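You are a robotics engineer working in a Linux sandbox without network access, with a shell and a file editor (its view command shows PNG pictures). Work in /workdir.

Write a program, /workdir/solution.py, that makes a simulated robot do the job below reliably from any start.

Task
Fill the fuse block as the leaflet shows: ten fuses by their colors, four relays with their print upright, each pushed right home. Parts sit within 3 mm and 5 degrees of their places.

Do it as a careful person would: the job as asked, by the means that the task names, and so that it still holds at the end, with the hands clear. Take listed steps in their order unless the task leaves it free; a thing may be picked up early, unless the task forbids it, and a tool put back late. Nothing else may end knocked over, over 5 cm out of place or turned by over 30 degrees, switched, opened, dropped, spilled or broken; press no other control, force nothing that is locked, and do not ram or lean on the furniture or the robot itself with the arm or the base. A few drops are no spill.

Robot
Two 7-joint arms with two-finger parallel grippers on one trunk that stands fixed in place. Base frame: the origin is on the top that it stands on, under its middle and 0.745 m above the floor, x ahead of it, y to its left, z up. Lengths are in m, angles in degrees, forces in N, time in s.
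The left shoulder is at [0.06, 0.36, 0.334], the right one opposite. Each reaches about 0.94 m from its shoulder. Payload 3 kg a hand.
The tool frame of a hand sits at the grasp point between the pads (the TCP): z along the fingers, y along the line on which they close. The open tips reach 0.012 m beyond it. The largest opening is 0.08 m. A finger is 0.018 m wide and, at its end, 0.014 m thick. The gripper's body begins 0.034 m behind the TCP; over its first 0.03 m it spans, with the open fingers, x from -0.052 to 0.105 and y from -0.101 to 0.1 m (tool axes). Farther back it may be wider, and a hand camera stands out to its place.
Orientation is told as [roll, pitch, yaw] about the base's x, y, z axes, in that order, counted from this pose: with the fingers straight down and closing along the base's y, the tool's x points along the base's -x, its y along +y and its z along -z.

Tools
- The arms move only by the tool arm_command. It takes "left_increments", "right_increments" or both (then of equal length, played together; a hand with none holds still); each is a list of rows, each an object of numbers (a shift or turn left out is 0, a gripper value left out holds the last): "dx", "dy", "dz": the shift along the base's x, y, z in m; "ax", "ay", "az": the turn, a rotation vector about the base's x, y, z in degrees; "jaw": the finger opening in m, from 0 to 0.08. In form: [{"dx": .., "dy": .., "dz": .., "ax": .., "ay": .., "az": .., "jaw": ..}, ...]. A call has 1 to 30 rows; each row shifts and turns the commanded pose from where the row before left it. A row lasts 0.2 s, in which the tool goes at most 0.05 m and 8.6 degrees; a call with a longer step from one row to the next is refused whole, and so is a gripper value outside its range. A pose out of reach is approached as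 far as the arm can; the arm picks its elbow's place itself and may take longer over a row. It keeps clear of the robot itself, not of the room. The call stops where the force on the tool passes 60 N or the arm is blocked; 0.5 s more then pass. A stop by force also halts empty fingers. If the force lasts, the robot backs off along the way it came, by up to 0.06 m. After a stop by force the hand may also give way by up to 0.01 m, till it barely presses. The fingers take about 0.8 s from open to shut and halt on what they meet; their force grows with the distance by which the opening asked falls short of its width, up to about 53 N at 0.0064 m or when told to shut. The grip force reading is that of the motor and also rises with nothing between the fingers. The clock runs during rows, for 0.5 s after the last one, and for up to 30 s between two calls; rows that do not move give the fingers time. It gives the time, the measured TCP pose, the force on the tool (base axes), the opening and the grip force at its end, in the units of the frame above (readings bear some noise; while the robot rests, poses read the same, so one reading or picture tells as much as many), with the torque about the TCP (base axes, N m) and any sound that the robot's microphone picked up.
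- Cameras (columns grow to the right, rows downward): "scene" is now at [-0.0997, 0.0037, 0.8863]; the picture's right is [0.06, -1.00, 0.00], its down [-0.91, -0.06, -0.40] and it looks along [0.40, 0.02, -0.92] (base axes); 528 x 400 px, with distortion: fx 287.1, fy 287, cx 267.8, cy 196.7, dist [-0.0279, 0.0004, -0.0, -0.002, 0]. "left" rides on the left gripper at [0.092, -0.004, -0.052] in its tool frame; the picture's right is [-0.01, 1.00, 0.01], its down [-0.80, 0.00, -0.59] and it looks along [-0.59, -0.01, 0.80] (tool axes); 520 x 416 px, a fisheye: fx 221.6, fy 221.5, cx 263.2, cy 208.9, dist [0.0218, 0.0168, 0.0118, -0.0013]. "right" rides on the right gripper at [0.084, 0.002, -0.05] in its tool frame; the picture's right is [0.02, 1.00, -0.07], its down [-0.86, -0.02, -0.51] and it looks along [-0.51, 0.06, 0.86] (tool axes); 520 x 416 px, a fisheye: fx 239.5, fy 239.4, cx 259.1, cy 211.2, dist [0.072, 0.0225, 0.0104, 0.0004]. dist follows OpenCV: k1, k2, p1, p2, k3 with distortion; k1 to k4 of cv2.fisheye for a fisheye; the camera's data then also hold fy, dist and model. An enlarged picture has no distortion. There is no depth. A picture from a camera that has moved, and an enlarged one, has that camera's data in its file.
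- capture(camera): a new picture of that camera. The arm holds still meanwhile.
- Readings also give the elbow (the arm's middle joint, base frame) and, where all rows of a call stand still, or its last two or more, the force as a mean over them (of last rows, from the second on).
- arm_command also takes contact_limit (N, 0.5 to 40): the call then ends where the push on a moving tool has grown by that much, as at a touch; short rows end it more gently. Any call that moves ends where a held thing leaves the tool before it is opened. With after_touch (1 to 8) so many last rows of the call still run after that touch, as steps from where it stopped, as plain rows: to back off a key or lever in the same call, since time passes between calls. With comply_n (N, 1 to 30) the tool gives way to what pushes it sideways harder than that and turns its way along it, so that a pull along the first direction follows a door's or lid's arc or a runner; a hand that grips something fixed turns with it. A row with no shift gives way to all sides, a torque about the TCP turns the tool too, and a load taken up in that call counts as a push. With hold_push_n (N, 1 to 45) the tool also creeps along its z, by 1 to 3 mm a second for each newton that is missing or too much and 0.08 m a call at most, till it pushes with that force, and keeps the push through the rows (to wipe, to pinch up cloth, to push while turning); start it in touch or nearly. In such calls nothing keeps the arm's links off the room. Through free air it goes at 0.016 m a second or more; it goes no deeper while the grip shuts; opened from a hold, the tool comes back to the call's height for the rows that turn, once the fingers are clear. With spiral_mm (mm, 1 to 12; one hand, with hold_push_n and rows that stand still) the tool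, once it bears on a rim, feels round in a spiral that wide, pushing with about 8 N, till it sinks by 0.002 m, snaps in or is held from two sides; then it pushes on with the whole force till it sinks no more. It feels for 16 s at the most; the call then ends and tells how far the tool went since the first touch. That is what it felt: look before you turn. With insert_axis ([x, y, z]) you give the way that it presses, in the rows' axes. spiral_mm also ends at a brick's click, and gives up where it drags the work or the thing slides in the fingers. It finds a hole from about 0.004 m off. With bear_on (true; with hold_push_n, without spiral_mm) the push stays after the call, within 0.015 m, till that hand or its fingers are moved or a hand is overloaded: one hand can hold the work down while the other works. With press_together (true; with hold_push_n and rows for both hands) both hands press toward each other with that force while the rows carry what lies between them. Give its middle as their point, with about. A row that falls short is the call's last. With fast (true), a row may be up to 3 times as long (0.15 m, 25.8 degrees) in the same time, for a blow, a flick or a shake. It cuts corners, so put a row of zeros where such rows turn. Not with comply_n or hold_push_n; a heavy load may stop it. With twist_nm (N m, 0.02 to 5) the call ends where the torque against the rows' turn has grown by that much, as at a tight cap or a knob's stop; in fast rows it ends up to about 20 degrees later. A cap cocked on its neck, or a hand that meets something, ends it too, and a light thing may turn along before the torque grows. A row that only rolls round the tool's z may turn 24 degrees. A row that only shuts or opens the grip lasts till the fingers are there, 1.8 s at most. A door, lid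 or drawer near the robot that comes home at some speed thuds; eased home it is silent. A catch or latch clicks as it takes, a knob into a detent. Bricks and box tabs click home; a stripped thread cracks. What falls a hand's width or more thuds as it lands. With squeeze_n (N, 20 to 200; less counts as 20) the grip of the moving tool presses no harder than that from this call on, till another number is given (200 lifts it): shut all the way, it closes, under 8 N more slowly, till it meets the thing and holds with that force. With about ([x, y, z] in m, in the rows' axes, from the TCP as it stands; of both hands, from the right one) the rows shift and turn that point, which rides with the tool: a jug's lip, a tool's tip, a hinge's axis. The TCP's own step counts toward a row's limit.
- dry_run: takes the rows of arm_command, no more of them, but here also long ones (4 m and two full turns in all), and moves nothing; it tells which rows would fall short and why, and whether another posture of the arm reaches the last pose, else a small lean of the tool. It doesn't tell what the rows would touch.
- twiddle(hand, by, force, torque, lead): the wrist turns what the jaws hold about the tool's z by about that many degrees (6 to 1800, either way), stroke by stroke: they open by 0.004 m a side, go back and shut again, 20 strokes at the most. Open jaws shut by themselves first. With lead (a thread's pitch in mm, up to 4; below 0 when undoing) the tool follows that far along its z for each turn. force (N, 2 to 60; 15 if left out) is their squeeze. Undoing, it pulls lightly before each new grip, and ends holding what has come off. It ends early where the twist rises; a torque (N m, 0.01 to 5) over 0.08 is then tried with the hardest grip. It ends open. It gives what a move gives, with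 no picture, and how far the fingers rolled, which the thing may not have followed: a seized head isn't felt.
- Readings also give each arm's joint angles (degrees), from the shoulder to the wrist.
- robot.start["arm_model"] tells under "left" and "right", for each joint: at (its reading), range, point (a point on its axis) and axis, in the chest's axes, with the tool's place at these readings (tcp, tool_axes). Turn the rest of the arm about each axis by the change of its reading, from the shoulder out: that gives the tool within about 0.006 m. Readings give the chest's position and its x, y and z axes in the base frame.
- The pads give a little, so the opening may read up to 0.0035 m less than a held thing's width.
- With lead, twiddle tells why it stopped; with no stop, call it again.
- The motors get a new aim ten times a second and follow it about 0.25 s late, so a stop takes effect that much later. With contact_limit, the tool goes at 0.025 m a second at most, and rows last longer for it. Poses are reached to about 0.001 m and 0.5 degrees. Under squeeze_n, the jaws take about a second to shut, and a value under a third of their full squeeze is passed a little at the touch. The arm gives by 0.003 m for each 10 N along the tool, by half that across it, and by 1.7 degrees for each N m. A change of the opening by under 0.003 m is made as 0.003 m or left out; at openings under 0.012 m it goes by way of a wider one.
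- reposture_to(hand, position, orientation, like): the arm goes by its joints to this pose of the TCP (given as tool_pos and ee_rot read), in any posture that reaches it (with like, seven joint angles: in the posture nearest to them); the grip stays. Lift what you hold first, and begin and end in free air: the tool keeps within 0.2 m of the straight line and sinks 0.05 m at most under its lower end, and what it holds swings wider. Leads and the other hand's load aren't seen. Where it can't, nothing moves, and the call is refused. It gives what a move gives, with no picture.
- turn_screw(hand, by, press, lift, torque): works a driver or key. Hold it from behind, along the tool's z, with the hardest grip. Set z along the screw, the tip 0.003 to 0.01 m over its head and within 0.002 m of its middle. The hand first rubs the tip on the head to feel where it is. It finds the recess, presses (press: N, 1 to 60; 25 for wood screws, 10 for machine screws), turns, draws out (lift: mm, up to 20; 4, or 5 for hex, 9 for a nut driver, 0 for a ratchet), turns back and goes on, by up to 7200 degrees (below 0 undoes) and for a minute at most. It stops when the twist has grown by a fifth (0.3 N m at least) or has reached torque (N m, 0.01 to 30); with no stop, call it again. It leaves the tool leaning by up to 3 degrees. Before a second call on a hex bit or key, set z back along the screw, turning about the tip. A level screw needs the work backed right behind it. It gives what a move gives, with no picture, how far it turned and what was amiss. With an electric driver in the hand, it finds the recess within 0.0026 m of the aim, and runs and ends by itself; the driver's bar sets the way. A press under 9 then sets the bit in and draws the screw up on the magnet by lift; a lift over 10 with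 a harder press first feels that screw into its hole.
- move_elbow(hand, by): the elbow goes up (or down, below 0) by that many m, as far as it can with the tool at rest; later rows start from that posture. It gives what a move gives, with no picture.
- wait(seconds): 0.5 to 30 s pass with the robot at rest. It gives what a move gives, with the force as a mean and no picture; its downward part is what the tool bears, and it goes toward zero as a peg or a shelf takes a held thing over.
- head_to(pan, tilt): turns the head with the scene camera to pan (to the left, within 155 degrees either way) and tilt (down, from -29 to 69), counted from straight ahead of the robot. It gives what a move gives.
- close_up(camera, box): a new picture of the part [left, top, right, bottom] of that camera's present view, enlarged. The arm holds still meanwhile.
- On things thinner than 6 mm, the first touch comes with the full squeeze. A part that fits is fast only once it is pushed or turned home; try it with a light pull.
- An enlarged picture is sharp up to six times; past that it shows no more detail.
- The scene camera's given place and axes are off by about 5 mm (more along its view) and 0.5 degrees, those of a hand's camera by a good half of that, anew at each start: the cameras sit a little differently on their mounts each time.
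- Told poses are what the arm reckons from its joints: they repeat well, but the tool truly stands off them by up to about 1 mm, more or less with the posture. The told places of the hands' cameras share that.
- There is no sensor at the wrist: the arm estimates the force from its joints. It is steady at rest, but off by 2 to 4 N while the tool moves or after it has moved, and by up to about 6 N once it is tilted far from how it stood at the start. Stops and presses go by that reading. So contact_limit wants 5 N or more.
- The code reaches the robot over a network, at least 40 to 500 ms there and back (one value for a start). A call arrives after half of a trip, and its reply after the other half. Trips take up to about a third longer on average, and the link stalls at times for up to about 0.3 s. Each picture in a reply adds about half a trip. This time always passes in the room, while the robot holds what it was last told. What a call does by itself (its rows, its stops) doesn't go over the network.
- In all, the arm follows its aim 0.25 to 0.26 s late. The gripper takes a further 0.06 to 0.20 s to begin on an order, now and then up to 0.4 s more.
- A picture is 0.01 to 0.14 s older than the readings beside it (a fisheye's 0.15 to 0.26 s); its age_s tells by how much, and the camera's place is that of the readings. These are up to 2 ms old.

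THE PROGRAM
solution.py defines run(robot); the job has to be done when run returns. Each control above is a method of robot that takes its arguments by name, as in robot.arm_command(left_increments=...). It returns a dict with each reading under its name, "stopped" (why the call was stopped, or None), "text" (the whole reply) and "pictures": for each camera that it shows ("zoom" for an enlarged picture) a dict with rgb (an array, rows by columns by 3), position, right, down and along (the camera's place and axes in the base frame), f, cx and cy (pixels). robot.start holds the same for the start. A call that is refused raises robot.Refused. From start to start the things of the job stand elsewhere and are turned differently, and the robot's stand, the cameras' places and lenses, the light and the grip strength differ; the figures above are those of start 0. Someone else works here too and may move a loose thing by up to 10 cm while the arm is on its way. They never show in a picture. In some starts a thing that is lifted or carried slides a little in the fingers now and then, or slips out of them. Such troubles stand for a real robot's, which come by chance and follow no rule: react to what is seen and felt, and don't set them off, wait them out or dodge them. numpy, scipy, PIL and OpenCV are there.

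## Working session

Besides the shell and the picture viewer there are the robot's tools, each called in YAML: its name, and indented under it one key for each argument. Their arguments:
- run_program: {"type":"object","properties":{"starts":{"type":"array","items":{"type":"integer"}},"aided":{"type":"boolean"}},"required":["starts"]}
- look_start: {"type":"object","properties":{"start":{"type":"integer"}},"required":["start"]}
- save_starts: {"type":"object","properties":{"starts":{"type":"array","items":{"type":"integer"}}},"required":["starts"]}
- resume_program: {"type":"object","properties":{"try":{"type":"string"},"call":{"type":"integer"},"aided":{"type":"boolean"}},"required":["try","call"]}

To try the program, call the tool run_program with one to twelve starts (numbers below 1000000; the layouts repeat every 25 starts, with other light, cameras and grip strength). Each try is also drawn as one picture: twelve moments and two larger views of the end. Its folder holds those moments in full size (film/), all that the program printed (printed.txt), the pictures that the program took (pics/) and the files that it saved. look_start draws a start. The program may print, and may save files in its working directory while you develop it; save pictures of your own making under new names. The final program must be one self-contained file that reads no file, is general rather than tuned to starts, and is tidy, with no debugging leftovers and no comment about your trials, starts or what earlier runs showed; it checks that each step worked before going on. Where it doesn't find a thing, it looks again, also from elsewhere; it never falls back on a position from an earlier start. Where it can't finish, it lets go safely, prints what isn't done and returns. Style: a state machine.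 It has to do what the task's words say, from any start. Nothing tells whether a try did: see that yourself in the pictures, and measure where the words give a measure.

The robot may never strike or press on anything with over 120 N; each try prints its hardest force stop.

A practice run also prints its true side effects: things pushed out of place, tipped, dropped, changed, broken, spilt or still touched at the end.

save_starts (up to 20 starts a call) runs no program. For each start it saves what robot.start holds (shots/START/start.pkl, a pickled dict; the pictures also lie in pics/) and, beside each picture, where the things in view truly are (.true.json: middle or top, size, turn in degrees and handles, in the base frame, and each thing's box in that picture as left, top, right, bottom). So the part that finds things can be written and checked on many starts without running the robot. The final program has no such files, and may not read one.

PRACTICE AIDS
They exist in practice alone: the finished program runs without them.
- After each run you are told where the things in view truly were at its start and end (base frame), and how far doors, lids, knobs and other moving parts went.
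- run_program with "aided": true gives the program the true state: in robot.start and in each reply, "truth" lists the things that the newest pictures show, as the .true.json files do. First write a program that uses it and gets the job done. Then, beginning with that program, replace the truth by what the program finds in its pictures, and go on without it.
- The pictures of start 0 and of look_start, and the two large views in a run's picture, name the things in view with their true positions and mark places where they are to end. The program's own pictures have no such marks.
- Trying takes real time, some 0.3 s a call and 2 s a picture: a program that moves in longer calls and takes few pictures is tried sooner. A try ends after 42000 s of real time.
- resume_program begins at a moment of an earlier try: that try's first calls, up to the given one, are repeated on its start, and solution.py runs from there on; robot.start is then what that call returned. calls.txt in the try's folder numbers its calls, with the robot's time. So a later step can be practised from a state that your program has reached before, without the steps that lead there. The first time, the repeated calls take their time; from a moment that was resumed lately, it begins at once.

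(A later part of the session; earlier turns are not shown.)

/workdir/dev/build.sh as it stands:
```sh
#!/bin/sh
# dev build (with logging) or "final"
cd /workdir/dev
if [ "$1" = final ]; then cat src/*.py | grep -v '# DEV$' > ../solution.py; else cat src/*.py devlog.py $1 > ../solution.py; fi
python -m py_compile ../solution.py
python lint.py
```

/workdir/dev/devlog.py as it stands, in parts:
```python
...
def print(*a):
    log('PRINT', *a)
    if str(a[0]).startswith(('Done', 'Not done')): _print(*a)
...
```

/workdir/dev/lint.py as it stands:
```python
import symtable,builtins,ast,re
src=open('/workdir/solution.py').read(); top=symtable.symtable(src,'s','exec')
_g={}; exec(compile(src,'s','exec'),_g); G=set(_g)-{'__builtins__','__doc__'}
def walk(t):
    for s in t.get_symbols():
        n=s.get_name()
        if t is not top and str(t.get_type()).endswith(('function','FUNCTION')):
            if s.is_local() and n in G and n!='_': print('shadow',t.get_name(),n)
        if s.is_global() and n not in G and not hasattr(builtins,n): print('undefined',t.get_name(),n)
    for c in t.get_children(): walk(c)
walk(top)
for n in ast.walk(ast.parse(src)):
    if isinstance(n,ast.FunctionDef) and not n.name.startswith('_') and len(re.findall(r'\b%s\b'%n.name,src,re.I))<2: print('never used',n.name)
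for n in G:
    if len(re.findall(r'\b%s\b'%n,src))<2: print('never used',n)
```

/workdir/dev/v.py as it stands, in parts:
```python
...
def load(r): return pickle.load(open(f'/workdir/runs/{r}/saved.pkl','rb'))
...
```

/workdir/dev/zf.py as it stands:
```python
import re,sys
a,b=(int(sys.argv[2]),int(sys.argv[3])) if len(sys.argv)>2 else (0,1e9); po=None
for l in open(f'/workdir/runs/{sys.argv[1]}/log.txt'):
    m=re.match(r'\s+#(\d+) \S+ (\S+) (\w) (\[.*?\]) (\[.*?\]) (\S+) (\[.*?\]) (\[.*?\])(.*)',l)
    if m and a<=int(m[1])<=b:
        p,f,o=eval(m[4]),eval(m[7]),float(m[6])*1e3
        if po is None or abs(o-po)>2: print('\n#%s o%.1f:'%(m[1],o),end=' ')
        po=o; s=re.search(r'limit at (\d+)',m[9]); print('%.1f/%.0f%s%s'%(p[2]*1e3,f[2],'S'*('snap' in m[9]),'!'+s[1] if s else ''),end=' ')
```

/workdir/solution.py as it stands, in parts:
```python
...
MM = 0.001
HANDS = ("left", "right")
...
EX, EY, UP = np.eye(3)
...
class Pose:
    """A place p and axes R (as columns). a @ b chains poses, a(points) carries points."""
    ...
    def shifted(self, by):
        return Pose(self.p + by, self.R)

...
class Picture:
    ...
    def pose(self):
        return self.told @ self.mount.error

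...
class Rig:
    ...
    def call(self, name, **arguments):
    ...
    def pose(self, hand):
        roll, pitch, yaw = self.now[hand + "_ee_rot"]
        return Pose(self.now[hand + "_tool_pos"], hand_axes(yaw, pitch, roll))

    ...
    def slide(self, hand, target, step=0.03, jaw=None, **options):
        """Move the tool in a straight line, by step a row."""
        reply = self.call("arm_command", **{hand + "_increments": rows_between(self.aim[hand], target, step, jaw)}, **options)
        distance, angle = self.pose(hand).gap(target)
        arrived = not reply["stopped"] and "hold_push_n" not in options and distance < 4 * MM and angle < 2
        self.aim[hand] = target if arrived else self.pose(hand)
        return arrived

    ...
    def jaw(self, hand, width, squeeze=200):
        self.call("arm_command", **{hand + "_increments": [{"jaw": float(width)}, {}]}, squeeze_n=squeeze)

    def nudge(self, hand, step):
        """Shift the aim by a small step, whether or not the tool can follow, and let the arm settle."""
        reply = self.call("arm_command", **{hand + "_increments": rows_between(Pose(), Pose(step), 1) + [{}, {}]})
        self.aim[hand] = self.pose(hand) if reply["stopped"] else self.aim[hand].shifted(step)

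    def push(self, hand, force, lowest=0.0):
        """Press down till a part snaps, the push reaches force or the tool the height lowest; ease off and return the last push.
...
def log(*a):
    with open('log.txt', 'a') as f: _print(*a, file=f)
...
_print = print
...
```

```bash
cd /workdir/dev; grep -h "limit at" ../runs/055*/log.txt ../runs/056*/log.txt | cut -c1-600 | head -5; cat x_tips.py; cat snaps.py; grep -h -o "limit at [0-9]*" ../runs/*/log.txt | sort | uniq -c | sort -k4 -n | awk '{printf "%sx%s ", $1,$4}'; python - <<'E'
import pickle,glob
for r in sorted(glob.glob('/workdir/runs/054*')+glob.glob('/workdir/runs/044*')):
    ff=[]
    for f in sorted(glob.glob(r+'/p*.pkl'))[::6]:
        n=pickle.load(open(f,'rb'))['now']
        for h in ('left','right'):
            if 0.02<n[h+'_opening']<0.031 and n[h+'_finger_force']>10: ff.append(n[h+'_finger_force'])
    import numpy as np
    print(r[-13:], np.round(np.percentile(ff,[10,50,90]),0) if ff else None)
E
```

```text
   #8 926.6 arm_c r [0.3486, -0.5241, 0.0665] [-0.1, -0.1, -0.8] 0.0 [1.2, 1.8, 4.9] [-31, 4, 1, 167, -1, 7, -28]  heard: snap | stopped in row 3 (right hand): the force on the tool passed its limit at 101 N 
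   #36 962.2 arm_c r [0.3462, -0.5309, 0.0667] [-0.2, -0.3, -0.8] 0.0 [2.2, 1.5, 1.6] [-31, 4, 0, 167, 0, 7, -29]  heard: snap | stopped in row 3 (right hand): the force on the tool passed its limit at 60 N 
   #72 1009.3 arm_c r [0.3493, -0.5234, 0.0666] [-0.1, -0.5, -0.7] 0.0 [1.8, 1.1, 0.1] [-30, 4, 1, 167, 0, 7, -29]  heard: snap | stopped in row 3 (right hand): the force on the tool passed its limit at 60 N 
   #195 1172.3 arm_c r [0.3435, -0.5241, 0.0685] [0.0, 14.8, -1.2] 0.0 [1.0, 1.0, 0.8] [-29, 5, 0, 159, -14, 28, -14]  heard: snap | stopped in row 2 (right hand): the force on the tool passed its limit at 126 N 
   #288 1295.1 arm_c r [0.3435, -0.5232, 0.0689] [-0.2, 14.4, -1.2] 0.0003 [1.5, 1.3, 0.7] [-28, 5, 0, 160, -14, 28, -14]  heard: snap | stopped in row 2 (right hand): the force on the tool passed its limit at 74 N 

import re
class R2(Rig):
    def __init__(s, robot):
        s.robot = robot; s.mount = {}; s.now = robot.start; s.aim = {h: s.pose(h) for h in HANDS}; s.snaps = 0
def run(robot):
    rig = R2(robot); h = min(HANDS, key=lambda h: rig.pose(h).p[2]); top = rig.aim[h].shifted(-6.0 * MM * UP); out = {}
    def push(tag, dz=2):
        rest, load, snaps = np.array(rig.now[h + "_ft_force"]) * [1, 1, 0], np.zeros(3), rig.snaps
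        for _ in range(round(45 / dz)):
            z, f = rig.pose(h).p[2], load[2]
            rig.nudge(h, np.r_[0.2 * load[:2], -dz] * MM, (0.2 if load[2] > 18 else 3) * MM); load = rig.now[h + "_ft_force"] - rest
            if rig.now["stopped"] or rig.snaps > snaps or load[2] > 50: break
        peak = re.findall(r'limit at (\d+)', rig.now['text'])
        out.setdefault(tag, []).append('%.0f/%.1f%s%s' % (f, (z - rig.pose(h).p[2]) / MM, '' if rig.snaps > snaps else '?', '!' + peak[0] if peak else ''))
        rig.slide(h, rig.pose(h), 5 * MM)
    def pull():
        grip = top.shifted(-0.013 * UP)
        rig.slide(h, rig.aim[h].shifted(0.02 * UP), 0.01); rig.slide(h, top.shifted(0.02 * UP), 0.01); rig.jaw(h, 0.036); rig.slide(h, grip, 4 * MM); rig.jaw(h, 0)
        for i in range(16):
            rig.nudge(h, 3 * MM * UP)
            if rig.pose(h).p[2] > grip.p[2] + 0.007: break
        rig.slide(h, grip.shifted(0.008 * UP), 4 * MM); rig.push(h, 14); rig.jaw(h, 0.036); rig.slide(h, top.shifted(0.025 * UP), 0.01)
    def press(tag, jaw=0, pitch=0, dz=2, aside=0):
        pull(); R = turn(top.R[:, 1], pitch) @ top.R
        tool = Pose(top([0, 0, TIP]) - R @ [np.sign(-R[2, 0]) * PAD_HALF * bool(pitch), aside, TIP], R)
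        rig.slide(h, tool.shifted(0.02 * UP), 0.01); rig.jaw(h, jaw); rig.slide(h, tool, 4 * MM, contact_limit=9); push(tag, dz)
    push('first')
    for k in range(19):
        press('ramp')
    for k, v in out.items(): _print(k, *v)
import glob,re,sys,numpy as np
rows=[]
for d in sorted(sum((glob.glob(f'/workdir/runs/{a}*') for a in sys.argv[1:]),[])):
    st='';prev=None
    for l in open(d+'/log.txt'):
        if l.startswith('=='): st=l.split()[1:3]
        m=re.match(r'\s+#(\d+) \S+ (\S+) (\w) (\[.*?\]) (\[.*?\]) (\S+) (\[.*?\]) (\[.*?\])(.*)',l)
        if not m: continue
        cur=(eval(m[4]),eval(m[7]),eval(m[8])); s=re.search(r'limit at (\d+)',m[9])
        if 'snap' in m[9]: rows.append((st[0],st[1],prev[1][2],(prev[0][2]-cur[0][2])*1e3,cur[1][2],int(s[1]) if s else 0,cur[2][3]))
        if s: print(d[-13:],m[1],st,'snap' in m[9],s[1],'before',prev[1],'drop %.1f'%((prev[0][2]-cur[0][2])*1e3),cur[2])
        prev=cur
for a in ('INSERT','PRESS'):
  for k in ('fuse','relay'):
    x=np.array([r[2:] for r in rows if r[:2]==(a,k)])
    if len(x): print(a,k,len(x),'before',np.percentile(x[:,0],[0,10,50,90,100]).round(),'drop',np.percentile(x[:,1],[0,10,50,90,100]).round(1),'after',np.percentile(x[:,2],[0,10,50,90,100]).round(),'j4>160',(x[:,4]>160).sum())
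26x60 3x62 2x64 3x65 2x68 1x69 2x73 4x74 4x76 1x77 3x78 3x79 6x80 1x84 1x91 1x94 1x101 1x107 1x126 1x129 2x149 044_start2001 [27. 27. 27.]
044_start2002 [59. 59. 59.]
044_start2005 [25. 25. 25.]
044_start2009 [53. 53. 53.]
044_start2014 [62. 62. 62.]
044_start2017 [67. 67. 67.]
044_start2021 [27. 27. 27.]
044_start2024 [37. 37. 37.]
054_start4002 [23. 23. 23.]
054_start4004 [42. 42. 42.]
054_start4011 [43. 43. 43.]
054_start4016 [32. 32. 32.]
054_start4018 [40. 40. 40.]
054_start4019 [45. 45. 46.]
054_start4020 [24. 24. 24.]
054_start4023 [34. 34. 34.]
```

```bash
cd /workdir/dev; python snaps.py 044 054 043; echo; python snaps.py 031 032 033 034 035; echo; python snaps.py 014 019 023 025 2>&1 | tail -30
```

```text
043_start1014 647 ['HAND_OVER', 'fuse'] False 80 before [-0.5, -0.7, 2.0] drop -12.6 [31, 23, -3, 150, 118, 102, -175]
043_start1014 648 ['RECOVER', 'fuse'] False 78 before [0.2, 2.8, 3.2] drop -7.7 [26, 26, -5, 151, 111, 110, -177]
043_start1024 219 ['PRESS', 'relay'] True 60 before [-1.7, -0.2, 32.9] drop 3.7 [47, 15, -1, 145, 0, 18, 48]
043_start1024 574 ['PRESS', 'relay'] True 60 before [-0.3, 1.6, 37.1] drop 3.4 [49, 29, 8, 120, -7, 29, -28]
044_start2021 312 ['PRESS', 'relay'] False 60 before [-1.4, 0.9, 0.8] drop 37.2 [45, 9, -4, 157, 3, 13, 32]
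054_start4002 553 ['PRESS', 'relay'] True 107 before [0.6, 3.3, 33.9] drop 4.0 [-33, 4, 3, 167, -2, 8, -26]
054_start4016 955 ['LAY', 'relay'] False 60 before [-0.8, -0.5, -0.9] drop 34.3 [75, 22, 4, 145, -6, 12, -155]
054_start4023 924 ['PRESS', 'fuse'] True 60 before [1.3, 2.9, 31.1] drop 3.9 [65, 39, 2, 103, -3, 36, -22]
INSERT fuse 108 before [-3.  0. 14. 18. 19.] drop [ 0.7  1.4  2.2 11.1 12.3] after [-0.  1. 14. 19. 22.] j4>160 21
INSERT relay 32 before [-2.  1. 14. 18. 20.] drop [ 0.2  1.   2.2  8.9 11.1] after [-0.  2. 13. 17. 20.] j4>160 3
PRESS fuse 72 before [ 2. 16. 22. 32. 39.] drop [ 0.9  1.6  2.5  4.3 36.3] after [ 1. 12. 20. 27. 34.] j4>160 2
PRESS relay 42 before [14. 20. 25. 33. 37.] drop [1.3 1.7 3.  4.2 4.5] after [ 1. 14. 22. 28. 30.] j4>160 6

/031_start101 232 ['PRESS', 'relay'] False 68 before [-3.9, 6.1, 54.9] drop -0.2 [-5, 5, 1, 166, -1, 7, -8]
/031_start104 325 ['PRESS', 'relay'] False 62 before [-2.4, 0.1, 54.3] drop -0.5 [52, 15, 1, 146, -1, 17, 50]
/031_start104 423 ['INSERT', 'relay'] False 60 before [0.7, 1.0, 0.6] drop 3.3 [43, 7, 0, 159, 13, 15, 25]
/031_start105 227 ['INSERT', 'relay'] True 60 before [-1.4, -2.6, 36.0] drop 3.0 [58, 21, -5, 140, 0, 15, 48]
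/034_start211 696 ['INSERT', 'relay'] True 69 before [-3.9, 1.5, 41.1] drop 4.3 [67, 28, -5, 125, 9, 25, 47]
/034_start211 852 ['INSERT', 'relay'] True 60 before [-3.6, 2.9, 39.8] drop 4.5 [75, 40, -9, 103, 9, 36, 54]
/035_start222 1411 ['INSERT', 'fuse'] True 65 before [0.8, -0.4, -0.6] drop 13.2 [-8, 13, 33, 166, 106, -10, 8]
/035_start231 425 ['INSERT', 'relay'] True 77 before [0.6, -2.2, 38.4] drop 3.8 [52, 13, -4, 153, 10, 14, 31]
INSERT fuse 300 before [-5. -1. 15. 26. 43.] drop [ 0.4  1.3  3.1 10.4 13.2] after [-5.  0. 14. 25. 43.] j4>160 56
INSERT relay 114 before [-2.  2. 25. 37. 46.] drop [ 0.2  1.4  3.2  4.5 10.8] after [-3.  1. 22. 33. 49.] j4>160 22
PRESS relay 6 before [16. 16. 28. 36. 36.] drop [0.1 0.9 1.8 2.2 2.4] after [17. 17. 29. 35. 36.] j4>160 0

ns/014_start0 630 ['INSERT', 'relay'] True 62 before [2.3, -0.5, 1.4] drop 12.9 [49, 15, 1, 149, -3, 15, 63]
ns/014_start0 1539 ['PRESS', 'relay'] False 60 before [-10.2, -13.8, 43.5] drop 0.3 [52, 16, 2, 143, -2, 20, -40]
ns/014_start0 1586 ['PRESS', 'relay'] False 60 before [-6.6, -16.3, 44.9] drop -0.1 [52, 16, 2, 144, -2, 19, -39]
ns/019_start2 1393 ['SURVEY', 'relay'] False 79 before [-2.8, -0.6, 2.1] drop -5.4 [45, 6, 4, 144, -16, 52, 21]
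ns/019_start2 2202 ['SURVEY', 'relay'] False 76 before [-0.9, -0.8, 3.7] drop -2.0 [44, 7, 5, 144, -14, 53, 19]
ns/019_start2 10550 ['SURVEY', 'fuse'] False 80 before [-3.4, -2.3, 2.3] drop -5.9 [48, 6, 1, 144, -16, 52, 21]
ns/019_start2 10990 ['RECOVER', 'fuse'] False 74 before [42.2, 17.7, 5.6] drop -2.3 [43, 5, 5, 146, -24, 46, 37]
ns/019_start6 526 ['INSERT', 'fuse'] True 65 before [1.8, -0.1, 1.3] drop 14.4 [-6, 39, 59, 141, -65, 36, -169]
/025_start101 587 ['PRESS', 'relay'] False 60 before [2.3, 1.3, 2.6] drop 43.6 [-13, 6, 1, 163, 0, 9, -18]
/025_start103 414 ['INSERT', 'relay'] False 60 before [-0.3, 0.4, 1.2] drop 3.1 [47, 13, 0, 151, 0, 13, 49]
/025_start103 418 ['INSERT', 'relay'] False 84 before [0.4, -0.6, 0.7] drop 4.8 [47, 14, 0, 151, -1, 13, 49]
/025_start103 472 ['INSERT', 'relay'] True 60 before [0.6, 1.2, -1.8] drop 13.1 [64, 28, -6, 125, 10, 27, 48]
/025_start112 223 ['INSERT', 'relay'] True 64 before [-2.3, 0.6, -0.7] drop 14.0 [55, 19, -7, 142, 5, 19, 44]
/025_start112 353 ['INSERT', 'relay'] True 60 before [-3.4, -0.1, -1.3] drop 12.7 [46, 12, -8, 153, 12, 17, 27]
/025_start122 698 ['INSERT', 'fuse'] True 65 before [0.6, -0.3, -1.6] drop 19.7 [-29, 14, 39, 164, 115, -10, -14]
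/025_start122 733 ['INSERT', 'fuse'] True 60 before [-0.6, 1.3, -1.0] drop 20.1 [-41, 16, 34, 161, 113, -12, -31]
/025_start122 809 ['INSERT', 'fuse'] True 60 before [-0.4, 0.1, -0.3] drop 22.0 [-25, 14, 41, 164, 115, -11, -9]
/025_start122 1015 ['INSERT', 'fuse'] True 68 before [-1.6, 0.5, -1.0] drop 21.2 [-25, 13, 33, 164, 113, -9, -15]
INSERT fuse 91 before [-3. -2.  1.  2.  8.] drop [ 1.5 13.9 15.2 17.1 22. ] after [-8. -0.  2.  5. 45.] j4>160 18
INSERT relay 40 before [-2. -1.  1.  3. 35.] drop [ 1.6 11.4 13.2 14.3 21.8] after [-1. -0.  2.  5. 45.] j4>160 8
PRESS relay 1 before [-0. -0. -0. -0. -0.] drop [2.3 2.3 2.3 2.3 2.3] after [0. 0. 0. 0. 0.] j4>160 0
```

```bash
cd /workdir/dev; cat > x_jab.py <<'E'

import re
class R2(Rig):
    def __init__(s, robot):
        s.robot = robot; s.mount = {}; s.now = robot.start; s.aim = {h: s.pose(h) for h in HANDS}; s.snaps = 0
def run(robot):
    rig = R2(robot); h = min(HANDS, key=lambda h: rig.pose(h).p[2]); top = Pose([0.3492, -0.5235, 0.0665], rig.aim[h].R); out = []
    def rows(*steps): return [dict(zip(("dx", "dy", "dz"), map(float, s))) for s in steps]
    def peak(): return max([0] + [int(x) for x in re.findall(r'limit at (\d+)', rig.now['text'])])
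    def jabs(fast):
        snaps = rig.snaps; rig.slide(h, rig.pose(h), 5 * MM)
        rest, load = np.array(rig.now[h + "_ft_force"]) * [1, 1, 0], np.zeros(3)
        for _ in range(14):
            rig.nudge(h, np.r_[0.2 * load[:2], -2] * MM); load = rig.now[h + "_ft_force"] - rest
            if rig.now["stopped"] or rig.snaps > snaps or load[2] > 20: break
        if rig.snaps > snaps: return 'static', peak()
        touch = rig.pose(h); flex = rig.aim[h].p - touch.p; per = flex / load[2]; log('FLEX', flex, load)
        if not 0.0700 < touch.p[2] < 0.073: return 'odd %.1f' % (touch.p[2] / MM), 999
        for force in np.arange(24, 56, 2.0):
            to = touch.p + 6 * per - rig.aim[h].p; n = int(np.ceil(np.linalg.norm(to) / 0.002))
            rig.call("arm_command", **{h + "_increments": rows(*[to / n] * n) + [{}]}); rig.aim[h] = rig.aim[h].shifted(to)
            if rig.snaps > snaps or rig.now["stopped"]: return 'after%d' % (force - 2), peak()
            if rig.pose(h).p[2] < touch.p[2] - 1.5 * MM:
                z = rig.pose(h).p[2]; rig.push(h, 20)
                if rig.snaps > snaps: return 'gave%d' % (force - 2), 0
                touch = rig.pose(h); continue
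            down = (force - 6) * per
            rig.call("arm_command", **{h + "_increments": rows(down, -force * per + 0.03 * UP, -0.028 * UP) + [{}]}, **({'fast': True} if fast else {}))
            rig.aim[h] = Pose(touch.p + 0.002 * UP, rig.aim[h].R)
            if rig.now["stopped"]: rig.aim[h] = rig.pose(h)
            if rig.snaps > snaps or rig.now["stopped"]: return 'in%d' % force, peak()
        return 'none', 999
    def pull():
        grip = top.shifted(-0.013 * UP)
        rig.slide(h, top.shifted(0.02 * UP), 0.01); rig.jaw(h, 0.036); rig.slide(h, grip, 4 * MM); rig.jaw(h, 0)
        for i in range(16):
            rig.nudge(h, 2 * MM * UP)
            if rig.pose(h).p[2] > grip.p[2] + 0.005: break
        rig.slide(h, grip.shifted(0.008 * UP), 4 * MM); rig.push(h, 14); rig.jaw(h, 0.036); rig.slide(h, top.shifted(0.02 * UP), 0.01)
        rig.jaw(h, 0); rig.slide(h, top, 2 * MM, contact_limit=6)
    for k in range(8):
        how, p = jabs(False); out.append('%s!%d' % (how, p)); log('== RESULT', out[-1])
        if p > 85: break
        pull()
    rig.slide(h, top.shifted(0.03 * UP), 0.01); _print(*out)
E
cd ..; dev/build.sh x_jab.py | grep -v "undefined top"; tail -5 solution.py
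```

```text
    for k in range(8):
        how, p = jabs(False); out.append('%s!%d' % (how, p)); log('== RESULT', out[-1])
        if p > 85: break
        pull()
    rig.slide(h, top.shifted(0.03 * UP), 0.01); _print(*out)
```

resume_program:
  try: "054_start4002"
  call: 545
  aided: true

```text
start 4002: the program ran to its end; ended at 1047 s after 96 calls; force stops 0; side effects: none; picture: runs/058_start4002/film.png
truly, at the start (base frame, m): maxi fuse middle [0.287, -0.148, -0.004], turned 98.0 degrees; maxi fuse middle [0.116, -0.196, -0.004], turned 150.0 degrees; maxi fuse middle [0.185, -0.287, -0.004], turned 69.0 degrees; maxi fuse middle [0.226, -0.227, -0.004], turned 12.0 degrees; maxi fuse middle [0.183, -0.416, -0.004], turned -26.0 degrees; maxi fuse middle [0.343, -0.203, -0.004], turned 28.0 degrees; maxi fuse middle [0.365, -0.326, 0.013], turned -179.0 degrees; maxi fuse middle [0.364, -0.279, 0.013], turned 1.0 degrees; maxi fuse middle [0.364, -0.303, 0.013], turned 1.0 degrees; maxi fuse middle [0.365, -0.35, 0.013], turned -179.0 degrees; cube relay middle [0.204, -0.62, 0.005], turned 18.0 degrees; cube relay middle [0.125, -0.672, 0.005], turned -45.0 degrees; cube relay middle [0.198, -0.565, 0.005], turned -86.0 degrees; cube relay middle [0.366, -0.788, 0.016], turned -176.0 degrees; leaflet middle [0.64, 0.117, 0.127], turned -91.0 degrees; outlet nut middle [0.455, -0.101, -0.003], turned -43.0 degrees
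truly, at the end (base frame, m): maxi fuse middle [0.287, -0.148, -0.004], turned 98.0 degrees; maxi fuse middle [0.116, -0.196, -0.004], turned 150.0 degrees; maxi fuse middle [0.185, -0.287, -0.004], turned 69.0 degrees; maxi fuse middle [0.226, -0.227, -0.004], turned 12.0 degrees; maxi fuse middle [0.343, -0.203, -0.004], turned 28.0 degrees; maxi fuse middle [0.365, -0.326, 0.013], turned -179.0 degrees; maxi fuse middle [0.364, -0.279, 0.013], turned 1.0 degrees; maxi fuse middle [0.364, -0.303, 0.013], turned 1.0 degrees; maxi fuse middle [0.365, -0.35, 0.013], turned -179.0 degrees; cube relay middle [0.353, -0.525, 0.046], turned -1.0 degrees; cube relay middle [0.351, -0.418, 0.037], turned -1.0 degrees; cube relay middle [0.198, -0.565, 0.005], turned -86.0 degrees; cube relay middle [0.35, -0.471, 0.037], turned -1.0 degrees; leaflet middle [0.559, -0.463, 0.127], turned -92.0 degrees; fuse holder middle [0.333, -0.303, 0.0], turned -89.0 degrees; relay holder middle [0.343, -0.757, 0.0], turned -101.0 degrees
gave42!0 gave38!0 odd 75.3!999
```

```bash
cd /workdir/dev; python zf.py 058_start4002; echo; grep FLEX ../runs/058_start4002/log.txt; sed -n 1,34p ../runs/058_start4002/log.txt | cut -c1-130
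```

```text
#1 o0.0: 72.7/1 72.6/6 72.5/13 72.3/17 71.8/21 71.9/7 73.5/1 72.4/7 73.8/1 72.3/9 73.1/2 72.0/10 73.4/1 72.1/9 73.2/0 72.0/9 73.0/0 71.9/10 72.9/-0 72.0/9 72.5/0 72.0/10 72.9/1 72.0/10 72.9/0 68.7/0 68.3/5S 68.3/4 85.1/-1 
#30 o35.9: 85.0/-1 52.6/0 
#32 o26.0: 52.6/1 52.6/-3 52.7/-10 52.8/-16 55.1/-17 61.9/-1 60.7/2 59.6/4 59.1/9 58.3/13 56.4/14 56.2/18 56.2/7 
#45 o35.9: 56.2/0 84.9/0 
#47 o0.0: 84.8/0 72.3/0 72.3/1 72.3/7 72.3/13 72.2/18 71.5/24 71.6/7 73.1/0 71.7/6 73.7/0 71.9/7 73.2/0 72.2/9 73.3/1 71.8/7 73.7/0 72.0/8 72.8/1 71.8/9 73.1/1 72.0/13 73.5/0 69.9/2 69.9/10 69.2/18 67.3/18S 67.3/0 86.0/-0 
#76 o35.9: 86.0/-0 52.7/1 
#78 o26.0: 52.5/2 52.5/-9 53.0/-16 55.5/-17 61.5/1 61.5/1 60.7/7 59.9/10 58.6/14 58.6/7 
#88 o36.1: 58.6/0 86.1/0 
#90 o0.0: 86.1/0 78.6/2 78.6/2 77.7/10 76.5/20 75.3/21 96.4/-0 
FLEX [-0.00186  0.00028 -0.0072 ] [-1.9  2.6 20.6]
FLEX [-0.00108  0.00108 -0.0072 ] [-3.   2.6 23.7]
FLEX [ 0.00054 -0.00022 -0.0027 ] [-8.   3.8 20.6]
   #1 917.3 arm_c r [0.3491, -0.5241, 0.0727] [0.0, 0.1, -0.9] 0.0 [0.8, 1.6, 0.7] [-31, 3, 1, 167, 0, 9, -28]  
   #2 918.5 arm_c r [0.3492, -0.5241, 0.0726] [0.1, 0.2, -0.9] 0.0 [-0.5, 2.4, 6.4] [-31, 3, 1, 167, 0, 9, -28]  
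   #3 919.8 arm_c r [0.3492, -0.5241, 0.0725] [0.1, 0.2, -0.9] 0.0 [-2.1, 3.1, 12.8] [-31, 3, 1, 167, 0, 9, -28]  
   #4 921.0 arm_c r [0.3492, -0.5239, 0.0723] [-0.1, 0.1, -0.9] 0.0 [-2.3, 2.2, 17.4] [-30, 3, 1, 167, -1, 9, -27]  
   #5 922.3 arm_c r [0.3495, -0.5238, 0.0718] [0.0, 0.0, -0.8] 0.0 [-1.1, 4.2, 20.6] [-31, 3, 1, 167, 0, 9, -28]  
FLEX [-0.00186  0.00028 -0.0072 ] [-1.9  2.6 20.6]
   #6 923.8 arm_c r [0.3496, -0.5238, 0.0719] [0.0, 0.2, -0.9] 0.0 [-0.5, 2.5, 6.7] [-31, 3, 1, 167, 0, 9, -28]  
   #7 925.2 arm_c r [0.3495, -0.5235, 0.0735] [0.0, 0.1, -0.8] 0.0 [0.1, 1.2, 1.2] [-31, 3, 1, 167, 0, 9, -28]  
   #8 926.7 arm_c r [0.3498, -0.5238, 0.0724] [0.1, -0.1, -0.8] 0.0 [0.8, 4.0, 7.1] [-31, 3, 1, 167, 0, 9, -28]  
   #9 928.2 arm_c r [0.3494, -0.5239, 0.0738] [0.0, 0.1, -0.9] 0.0 [1.8, 1.9, 1.0] [-31, 2, 1, 167, 0, 9, -28]  
   #10 929.7 arm_c r [0.3504, -0.524, 0.0723] [-0.1, -0.2, -0.8] 0.0 [2.9, 2.7, 9.1] [-31, 3, 1, 167, 0, 9, -28]  
   #11 931.1 arm_c r [0.3492, -0.5239, 0.0731] [0.0, 0.1, -0.8] 0.0 [1.3, 1.0, 2.0] [-31, 3, 1, 167, 0, 9, -28]  
   #12 932.6 arm_c r [0.3503, -0.524, 0.072] [-0.1, -0.2, -0.8] 0.0 [2.1, 1.8, 9.6] [-31, 3, 1, 167, 0, 9, -28]  
   #13 934.0 arm_c r [0.349, -0.5239, 0.0734] [0.0, 0.1, -0.8] 0.0 [1.6, 0.4, 1.1] [-31, 3, 1, 167, 0, 9, -28]  
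   #14 935.5 arm_c r [0.35, -0.5243, 0.0721] [0.1, -0.2, -0.8] 0.0 [3.1, 3.9, 9.2] [-31, 3, 1, 167, 0, 9, -29]  
   #15 937.0 arm_c r [0.3493, -0.5236, 0.0732] [0.0, 0.1, -0.8] 0.0 [0.6, 0.8, 0.4] [-31, 3, 1, 167, 0, 9, -28]  
   #16 938.5 arm_c r [0.3493, -0.5239, 0.072] [0.1, 0.0, -0.8] 0.0 [1.1, 3.7, 9.4] [-31, 3, 1, 167, 0, 9, -28]  
   #17 939.9 arm_c r [0.3492, -0.5242, 0.073] [0.0, 0.1, -0.9] 0.0 [2.2, 0.5, 0.5] [-31, 3, 1, 167, 0, 9, -28]  
   #18 941.4 arm_c r [0.3494, -0.5244, 0.0719] [0.1, 0.1, -0.8] 0.0 [1.2, 3.4, 9.6] [-31, 3, 1, 167, 0, 9, -28]  
   #19 942.9 arm_c r [0.349, -0.5242, 0.0729] [0.0, 0.1, -0.8] 0.0 [1.4, 1.7, -0.1] [-31, 3, 1, 167, 0, 9, -28]  
   #20 944.3 arm_c r [0.3493, -0.5244, 0.072] [0.1, 0.1, -0.8] 0.0 [1.1, 4.4, 9.0] [-31, 3, 1, 167, 0, 9, -28]  
   #21 945.8 arm_c r [0.3491, -0.524, 0.0725] [0.0, 0.1, -0.8] 0.0 [1.3, 0.5, 0.2] [-31, 3, 1, 167, 0, 9, -28]  
   #22 947.3 arm_c r [0.3493, -0.5243, 0.072] [0.1, 0.0, -0.8] 0.0 [1.3, 3.1, 9.7] [-31, 3, 1, 167, 0, 9, -28]  
   #23 948.8 arm_c r [0.3489, -0.5244, 0.0729] [0.0, 0.1, -0.9] 0.0 [1.1, 1.9, 0.7] [-31, 3, 1, 167, 0, 9, -28]  
   #24 950.2 arm_c r [0.349, -0.5243, 0.072] [0.0, 0.1, -0.9] 0.0 [-1.0, 3.6, 10.1] [-31, 3, 1, 167, 0, 9, -28]  
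   #25 951.7 arm_c r [0.3487, -0.5242, 0.0729] [0.0, 0.1, -0.9] 0.0 [0.1, 2.3, 0.4] [-38, 3, 7, 167, -2, 9, -26]  
   #26 953.1 arm_c r [0.3483, -0.5247, 0.0687] [0.0, 0.1, -0.9] 0.0 [-0.3, 1.5, 0.2] [-38, 4, 7, 167, -3, 8, -26]  
   #27 954.5 arm_c r [0.3486, -0.5248, 0.0683] [0.0, 0.0, -0.9] 0.0 [-0.6, 2.1, 5.2] [-38, 4, 7, 167, -3, 8, -26]  heard: snap
   #28 955.3 arm_c r [0.3485, -0.525, 0.0683] [0.0, 0.0, -0.8] 0.0 [1.1, 4.0, 3.8] [-38, 4, 7, 167, -3, 8, -26]  
== RESULT gave42!0
   #29 956.4 arm_c r [0.3488, -0.5236, 0.0851] [0.0, 0.1, -0.8] 0.0 [0.8, 2.1, -1.4] [-38, 0, 8, 167, 0, 12, -28]  
   #30 957.9 arm_c r [0.3488, -0.5238, 0.085] [0.0, 0.1, -0.9] 0.0359 [0.9, 2.1, -1.4] [-38, 0, 8, 167, 0, 12, -28]  
   #31 960.4 arm_c r [0.3492, -0.5245, 0.0526] [0.0, 0.1, -0.9] 0.0359 [2.3, 1.8, 0.5] [-36, 8, 4, 166, -7, 5, -23]  
   #32 961.9 arm_c r [0.3491, -0.5244, 0.0526] [0.0, 0.1, -0.9] 0.026 [2.3, 2.2, 0.9] [-36, 8, 4, 166, -7, 5, -23]  
```

```bash
cd /workdir/dev; grep -n "def press" -A28 src_045/j_job.py; grep -n "def push" -A16 src_045/d_rig.py; grep -n "_PUSH" src_045/*.py; cat ed.py; grep -n "def pressing" -A14 src/h_plan.py; cat sim.py | head -120
```

```text
363:    def press(self):
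364-        """Feel with the shut fingertips that the part stands in its seat, and press it right home."""
365-        rig, seat = self.rig, self.seat
366-        seat.presses += 1
367-        plan = self.planner.pressing(seat)
368-        if not plan:
369-            raise Trouble(f"{seat} can't be reached")
370-        self.go_above(plan)
371-        snaps, beyond = rig.snaps, 7 * MM
372-        height = self.lower(plan.hand, plan.tool.shifted(-beyond * UP)) - beyond
373-        log('TOP %.1f' % (height / MM))  # DEV
374-        seat.filled = seat.snapped or -beyond / 2 < height < self.scene.shapes[seat.kind].pin_length - 2 * MM
375-        if seat.filled:
376-            rig.push(plan.hand, FIRM_PUSH)
377-        seat.snapped |= rig.snaps > snaps
378-        self.rise(plan.hand)
379-        self.planner.forget()
380-        if not seat.filled:
381-            raise Trouble(f"{seat} doesn't stand in its seat")
382-        return State.CHOOSE if seat.snapped else State.INSPECT
383-
384-    def inspect(self):
385-        """Look whether each part that was put in is there and right home. One that stays jammed is to be taken anew."""
386-        scene, proud = self.scene, []
387-        for side in (-1, 1):
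388-            seats = [seat for seat in scene.seats if seat.filled and SEATS[seat.kind][seat.number][0] * side > 0]
389-            pictures = self.eyes.views_of(scene.block.at([0.056 * side, 0.028, 0.03]), reach=0.09) if seats else []
390-            for seat in seats:
391-                height, may_press = self.eyes.standing_out(seat, pictures), seat.presses < MOST_PRESSES
116:    def push(self, hand, force):
117-        """Press down till a part snaps home or the push has reached force, and ease off.
118-
119-        The arm flexes sideways under the push, which would jam the part, so each step gives way to that load."""
120-        rest, load, snaps = np.array(self.now[hand + "_ft_force"]) * [1, 1, 0], np.zeros(3), self.snaps
121-        for _ in range(round(0.45 * force)):
122-            self.nudge(hand, np.r_[0.2 * load[:2], -2] * MM)
123-            load = self.now[hand + "_ft_force"] - rest
124-            if self.now["stopped"] or self.snaps > snaps or load[2] > force:
125-                break
126-        self.slide(hand, self.pose(hand), 5 * MM)
127-
128-    def has_play(self, hand):
129-        """Whether the tool follows a small move to either side, as it can't while it holds a part whose pins are in."""
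130-        across, places = self.pose(hand).R[:, 1], []
131-        for step in (3, -6, 3):
132-            self.nudge(hand, step * MM * across)
src_045/j_job.py:26:LIGHT_PUSH, FIRM_PUSH = 20, 50  # N
src_045/j_job.py:349:            rig.push(hand, LIGHT_PUSH)
src_045/j_job.py:376:            rig.push(plan.hand, FIRM_PUSH)
def sub(f, a, b, n=1):
    p='/workdir/dev/src/'+f+'.py'; s=open(p).read()
    assert s.count(a)==n, (f, a[:60], s.count(a))
    open(p,'w').write(s.replace(a,b))
def block(f, a, b, new):
    p='/workdir/dev/src/'+f+'.py'; s=open(p).read()
    assert s.count(a)==1, (f,a,s.count(a))
    i=s.index(a); j=s.index(b,i+len(a)) if b else len(s)
    open(p,'w').write(s[:i]+new+s[j:])
300:    def pressing(self, seat):
301-        top = self.scene.home(seat).shifted(UP * (self.scene.shapes[seat.kind].half[2] + TIP))
302-        yaws = range(0, 360, 180 if seat.kind == "fuse" else 90)
303-        return cheapest(self.reachable([Plan(0.0, hand, top @ Pose(R=hand_axes(yaw)), shift=-GIVE * UP) for hand in HANDS for yaw in yaws]))
304-
305-    def onward_cost(self, hand, grip, seat, part):
306-        """The cost of getting the part into its seat from this grip. A relay can be stood down and taken anew."""
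307-        handed = grip_use(part.shape, grip) == "give"
308-        if handed:
309-            hand, grip = OTHER[hand], taking_grip(part.shape, grip)
310-        key = (hand, seat, *grip.R.round(2).ravel(), *grip.p.round(3))
311-        if key not in self.insert_costs:
312-            self.insert_costs[key] = self.insertion(hand, grip, seat, part).cost
313-        return min(0.6 * self.insert_costs[key], 6.0 if handed and seat.kind == "relay" else np.inf)
314-
"""Offline kinematic run of the whole Job with ideal perception. usage: sim.py <0|1|runs..> [-s seed] [-v]"""
from fake import *
import lib
V='-v' in sys.argv
def log(*a):
    if V: print(*a,flush=True)
lib.log=log; lib.print=lambda *a: None
class Refused(Exception): pass
class Kin:
    Refused=Refused
    def __init__(s,rig): s.rig=rig; s.q={h:rig.parked[h].copy() for h in HANDS}; s.P={h:PARKED[h] for h in HANDS}; s.o={h:0.08 for h in HANDS}; s.t=0; s.carry=[]; s.job=None
    def reply(s,text=''):
        o=dict(stopped=None,text=text,time_s=s.t)
        for h in HANDS:
            o[h+'_tool_pos']=s.P[h].p; o[h+'_ee_rot']=Rotation.from_matrix(s.P[h].R@FINGERS_DOWN).as_euler('xyz',degrees=True); o[h+'_joint angles']=s.q[h]
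            o[h+'_opening']=s.o[h]; o[h+'_finger_force']=0; o[h+'_ft_force']=[0,0,0]
        return o
    def reposture_to(s,hand,position,orientation,like):
        if s.job.holder==hand: s.carry.append(s.rig.chain[hand].tools(np.linspace(s.q[hand],like,8))[0])
        s.q[hand]=np.array(like); s.P[hand]=Pose(position,hand_axes(*orientation[::-1])); s.t+=2.6; return s.reply()
    def arm_command(s,**k):
        h='left' if 'left_increments' in k else 'right'; c=s.rig.chain[h]; s.t+=0.9
        for r in k[h+'_increments']:
            g=lambda *n:np.array([r.get(x,0) for x in n]); P=Pose(s.P[h].p+g('dx','dy','dz'),turn(g('ax','ay','az'),1)@s.P[h].R); s.t+=0.2
            m=lib.JOINT_MARGIN; lib.JOINT_MARGIN=m*0.3; q,ok=c.solve(P.p[None],P.R[None],s.q[h][None],True); lib.JOINT_MARGIN=m
            s.short=not ok[0]
            if not ok[0]: break
            s.q[h]=q[0]; s.P[h]=P; s.o[h]=r.get('jaw',s.o[h])
        return s.reply('heard: snap' if 'spiral_mm' in k else '')
    def dry_run(s,**k):
        keep=dict(s.q),dict(s.P),s.t; h='left' if 'left_increments' in k else 'right'; s.arm_command(**k); ok=s.P[h].gap(keep[1][h])[0]<1e-4 and not s.short; s.q,s.P,s.t=keep
        if not ok: s.job.ev.append('dry')
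        return dict(text='ok' if ok else 'would fall short')
class SimEyes(Eyes):
    def close_up(s,hand,centre,reach):
        class P: pose=s.rig.pose(hand)@s.rig.mount[hand].told
        return P
    def confirm(s,hand,part): return True
    def study(s,shape,pose):
        n=len(s.views_of(pose.p)); p=s.job.part; new=Part(shape,pose,0.7,p.colour,True)
        if n<3: s.job.ev.append('v%d'%n)
        s.job.world[s.job.world.index(p)]=new; return new
    def survey(s,attempt): s.scene.parts=[p for p in s.job.world]; s.job.ev.append('S')
class SimJob(Job):
    def holds(s,hand,grip): return s.rig.opening(hand)==0
    def look_at_grip(s,hands=None): s.part.print_read=True
    def lower(s,hand,tool,careful=0.045):
        return super().lower(hand,tool,careful)+(6*MM if s.plan.job=='wipe' else 0)
    def inspect(s):
        for t in s.scene.seats: t.home=t.filled
        return State.FINISH
    def after_trouble(s,state):
        s.ev.append('T(%s:%s)'%(state.name,sys.exc_info()[1])); return super().after_trouble(state) if s.troubles<6 else State.END
for nm,tg in dict(lay='L',drag='D',hand_over='h',insert='').items():
    def mk(nm,tg):
        def f(s):
            r=getattr(Job,nm)(s)
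            if nm=='insert':
                if s.seat.filled: s.world.remove(s.part); s.ev.append('. ')
            else: s.ev.append(tg if nm!='drag' else 'P' if s.plan.job=='pinch' else 'W')
            return r
        return f
    setattr(SimJob,nm,mk(nm,tg))
def make(r,seed):
    _,rig,sc,pl=setup(r); rnd=np.random.default_rng(seed); sc.spots=sc.spots[np.min([box.distance(sc.spots) for box in sc.clutter + TRUNK], 0) > 0.035]
    b=Box(Pose([0.31,sc.block.pose.p[1]+0.62,0]),np.array([0.14,0.09,0.15])); sc.bulky=[b]; rig.obstacles.append(b)
    if seed:
        for kind in ('fuse','relay'):
            ps=[p for p in sc.parts if p.shape.name==kind]; cols=[p.colour for p in ps]
            for p,i in zip(ps,rnd.permutation(len(ps))):
                p.colour=cols[i]
                if kind=='relay': p.pose=p.pose@Pose(R=turn(UP,90*rnd.integers(4)))
    for p in sc.parts: p.score=0.7
    k=Kin(rig); start=rig.robot; job=SimJob(start); rig.robot=k; rig.now=k.reply(); rig.aim=dict(k.P); k.job=job
    job.rig,job.scene,job.planner,job.eyes=rig,sc,pl,SimEyes(rig,sc); job.eyes.job=job; job.world=list(sc.parts); job.ev=[]
    job.find_leaflets=lambda:State.CHOOSE
    return job,k
if __name__=='__main__':
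    seed=int(sys.argv[sys.argv.index('-s')+1]) if '-s' in sys.argv else 0
    for r in (RUNS[int(sys.argv[1])::2] if len(sys.argv[1])==1 else [a for a in sys.argv[1:] if 'start' in a]):
        t=time.time(); job,k=make(r,seed); n=len(job.world); job.run(); C=np.vstack(k.carry); y=job.scene.block.pose.p[1]
        print(r[9:],'%d/%d'%(sum(s.filled for s in job.scene.seats),n),'cpu%d sim%d'%(time.time()-t,k.t),'carry %.0fm x%.2f..%.2f y%.2f..%.2f z%.2f'%(sum(np.linalg.norm(np.diff(c,axis=0),axis=1).sum() for c in k.carry),C[:,0].min(),C[:,0].max(),C[:,1].min()-y,C[:,1].max()-y,C[:,2].max()),''.join(job.ev),flush=True)
```

```bash
cd /workdir/dev; cut -c1-250 ../runs/024*/log.txt | head -40; cat tilt.py | head -30
```

```text
   #1 600.7 arm_c l [0.346, -0.1331, 0.0614] [1.9, 3.2, -3.2] 0.0394 [-0.5, 0.3, 2.6] [65, 30, -5, 119, 8, 33, 50]  
   #2 602.4 arm_c l [0.3422, -0.1317, 0.1006] [0.3, 0.2, -3.2] 0.0394 [-1.3, 0.3, -1.1] [67, 24, -7, 123, 5, 32, 53]  
   #3 604.1 arm_c l [0.3423, -0.1317, 0.1005] [0.3, 0.3, -3.2] 0.0 [-1.4, 0.3, -1.0] [67, 24, -7, 123, 5, 32, 53]  
   #4 606.9 arm_c l [0.3422, -0.1317, 0.0743] [0.3, 0.3, -3.1] 0.0 [-1.2, 0.1, 2.3] [66, 27, -6, 122, 6, 30, 52]  stopped in row 8 (left hand): TOUCH; the commanded pose now lies on the row's line, as far along as the tool got
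   #5 608.2 arm_c l [0.3422, -0.1317, 0.0742] [0.4, 0.3, -3.2] 0.0 [-2.2, 1.7, 6.3] [66, 27, -6, 122, 6, 30, 52]  
   #6 609.4 arm_c l [0.3421, -0.1317, 0.0741] [0.4, 0.3, -3.1] 0.0 [-0.9, 2.0, 10.2] [66, 27, -6, 122, 6, 30, 52]  
   #7 610.7 arm_c l [0.3419, -0.1313, 0.0738] [0.4, 0.3, -3.2] 0.0 [-3.1, 2.3, 14.3] [66, 27, -6, 122, 6, 30, 52]  
   #8 612.0 arm_c l [0.342, -0.1312, 0.0738] [0.3, 0.4, -3.2] 0.0 [-4.2, 3.4, 19.1] [66, 27, -6, 122, 6, 30, 52]  
   #9 613.4 arm_c l [0.3416, -0.131, 0.0737] [0.2, 0.2, -3.2] 0.0 [-4.4, 3.5, 21.7] [66, 27, -6, 123, 6, 29, 52]  
   #10 614.7 arm_c l [0.3412, -0.1309, 0.0734] [0.2, 0.1, -3.1] 0.0 [-5.6, 5.0, 25.9] [66, 27, -6, 123, 6, 29, 52]  
   #11 616.0 arm_c l [0.3409, -0.1305, 0.0732] [-0.1, -0.1, -3.2] 0.0 [-4.9, 3.3, 29.4] [66, 27, -6, 123, 6, 28, 52]  
   #12 617.2 arm_c l [0.3405, -0.1304, 0.0731] [-0.2, -0.4, -3.1] 0.0 [-3.8, 3.7, 33.1] [67, 27, -6, 123, 5, 28, 53]  
   #13 618.5 arm_c l [0.3405, -0.1303, 0.0726] [-0.4, -0.4, -3.2] 0.0 [-2.1, 1.0, 34.5] [66, 27, -6, 124, 5, 28, 53]  
   #14 619.8 arm_c l [0.3406, -0.1303, 0.0726] [-0.4, -0.4, -3.2] 0.0 [-2.8, 2.0, 38.1] [66, 27, -6, 123, 5, 28, 53]  
   #15 621.0 arm_c l [0.3407, -0.1305, 0.0725] [-0.3, -0.3, -3.1] 0.0 [-3.6, 3.6, 42.7] [66, 27, -6, 123, 6, 28, 53]  
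   #16 622.3 arm_c l [0.3407, -0.1305, 0.0725] [-0.4, -0.3, -3.1] 0.0 [-2.6, 4.2, 46.6] [66, 27, -6, 123, 6, 28, 53]  
   #17 623.6 arm_c l [0.3407, -0.1304, 0.0725] [-0.5, -0.4, -3.1] 0.0 [-1.6, 1.9, 49.7] [66, 27, -6, 123, 6, 28, 52]  
   #18 624.8 arm_c l [0.3407, -0.1304, 0.0725] [-0.5, -0.4, -3.1] 0.0 [-2.8, 3.8, 54.5] [66, 27, -6, 123, 6, 28, 52]  
   #19 626.7 arm_c l [0.3406, -0.1303, 0.0728] [-0.5, -0.8, -3.2] 0.0 [-1.4, -1.3, 2.4] [67, 27, -6, 124, 5, 27, 53]  
   #20 627.7 arm_c l [0.3404, -0.1302, 0.1022] [-0.6, -0.8, -3.1] 0.0 [-0.7, 0.4, -0.9] [67, 23, -6, 124, 4, 30, 54]  
import pickle,glob,sys
for r in sys.argv[1:]:
    fs=sorted(glob.glob(f'/workdir/runs/{r}/p[0-9]*.pkl'))[-6:]; T={}
    for f in fs:
        for t in pickle.load(open(f,'rb'))['truth'] or []:
            if t['name'] in('cube relay','maxi fuse'): T[(t['name'],round(t['centre'][1],2))]=t
    print(r,*['%s%d/%d'%(k[0][5],t['tilt'],1000*t['centre'][2]) for k,t in sorted(T.items())])
```

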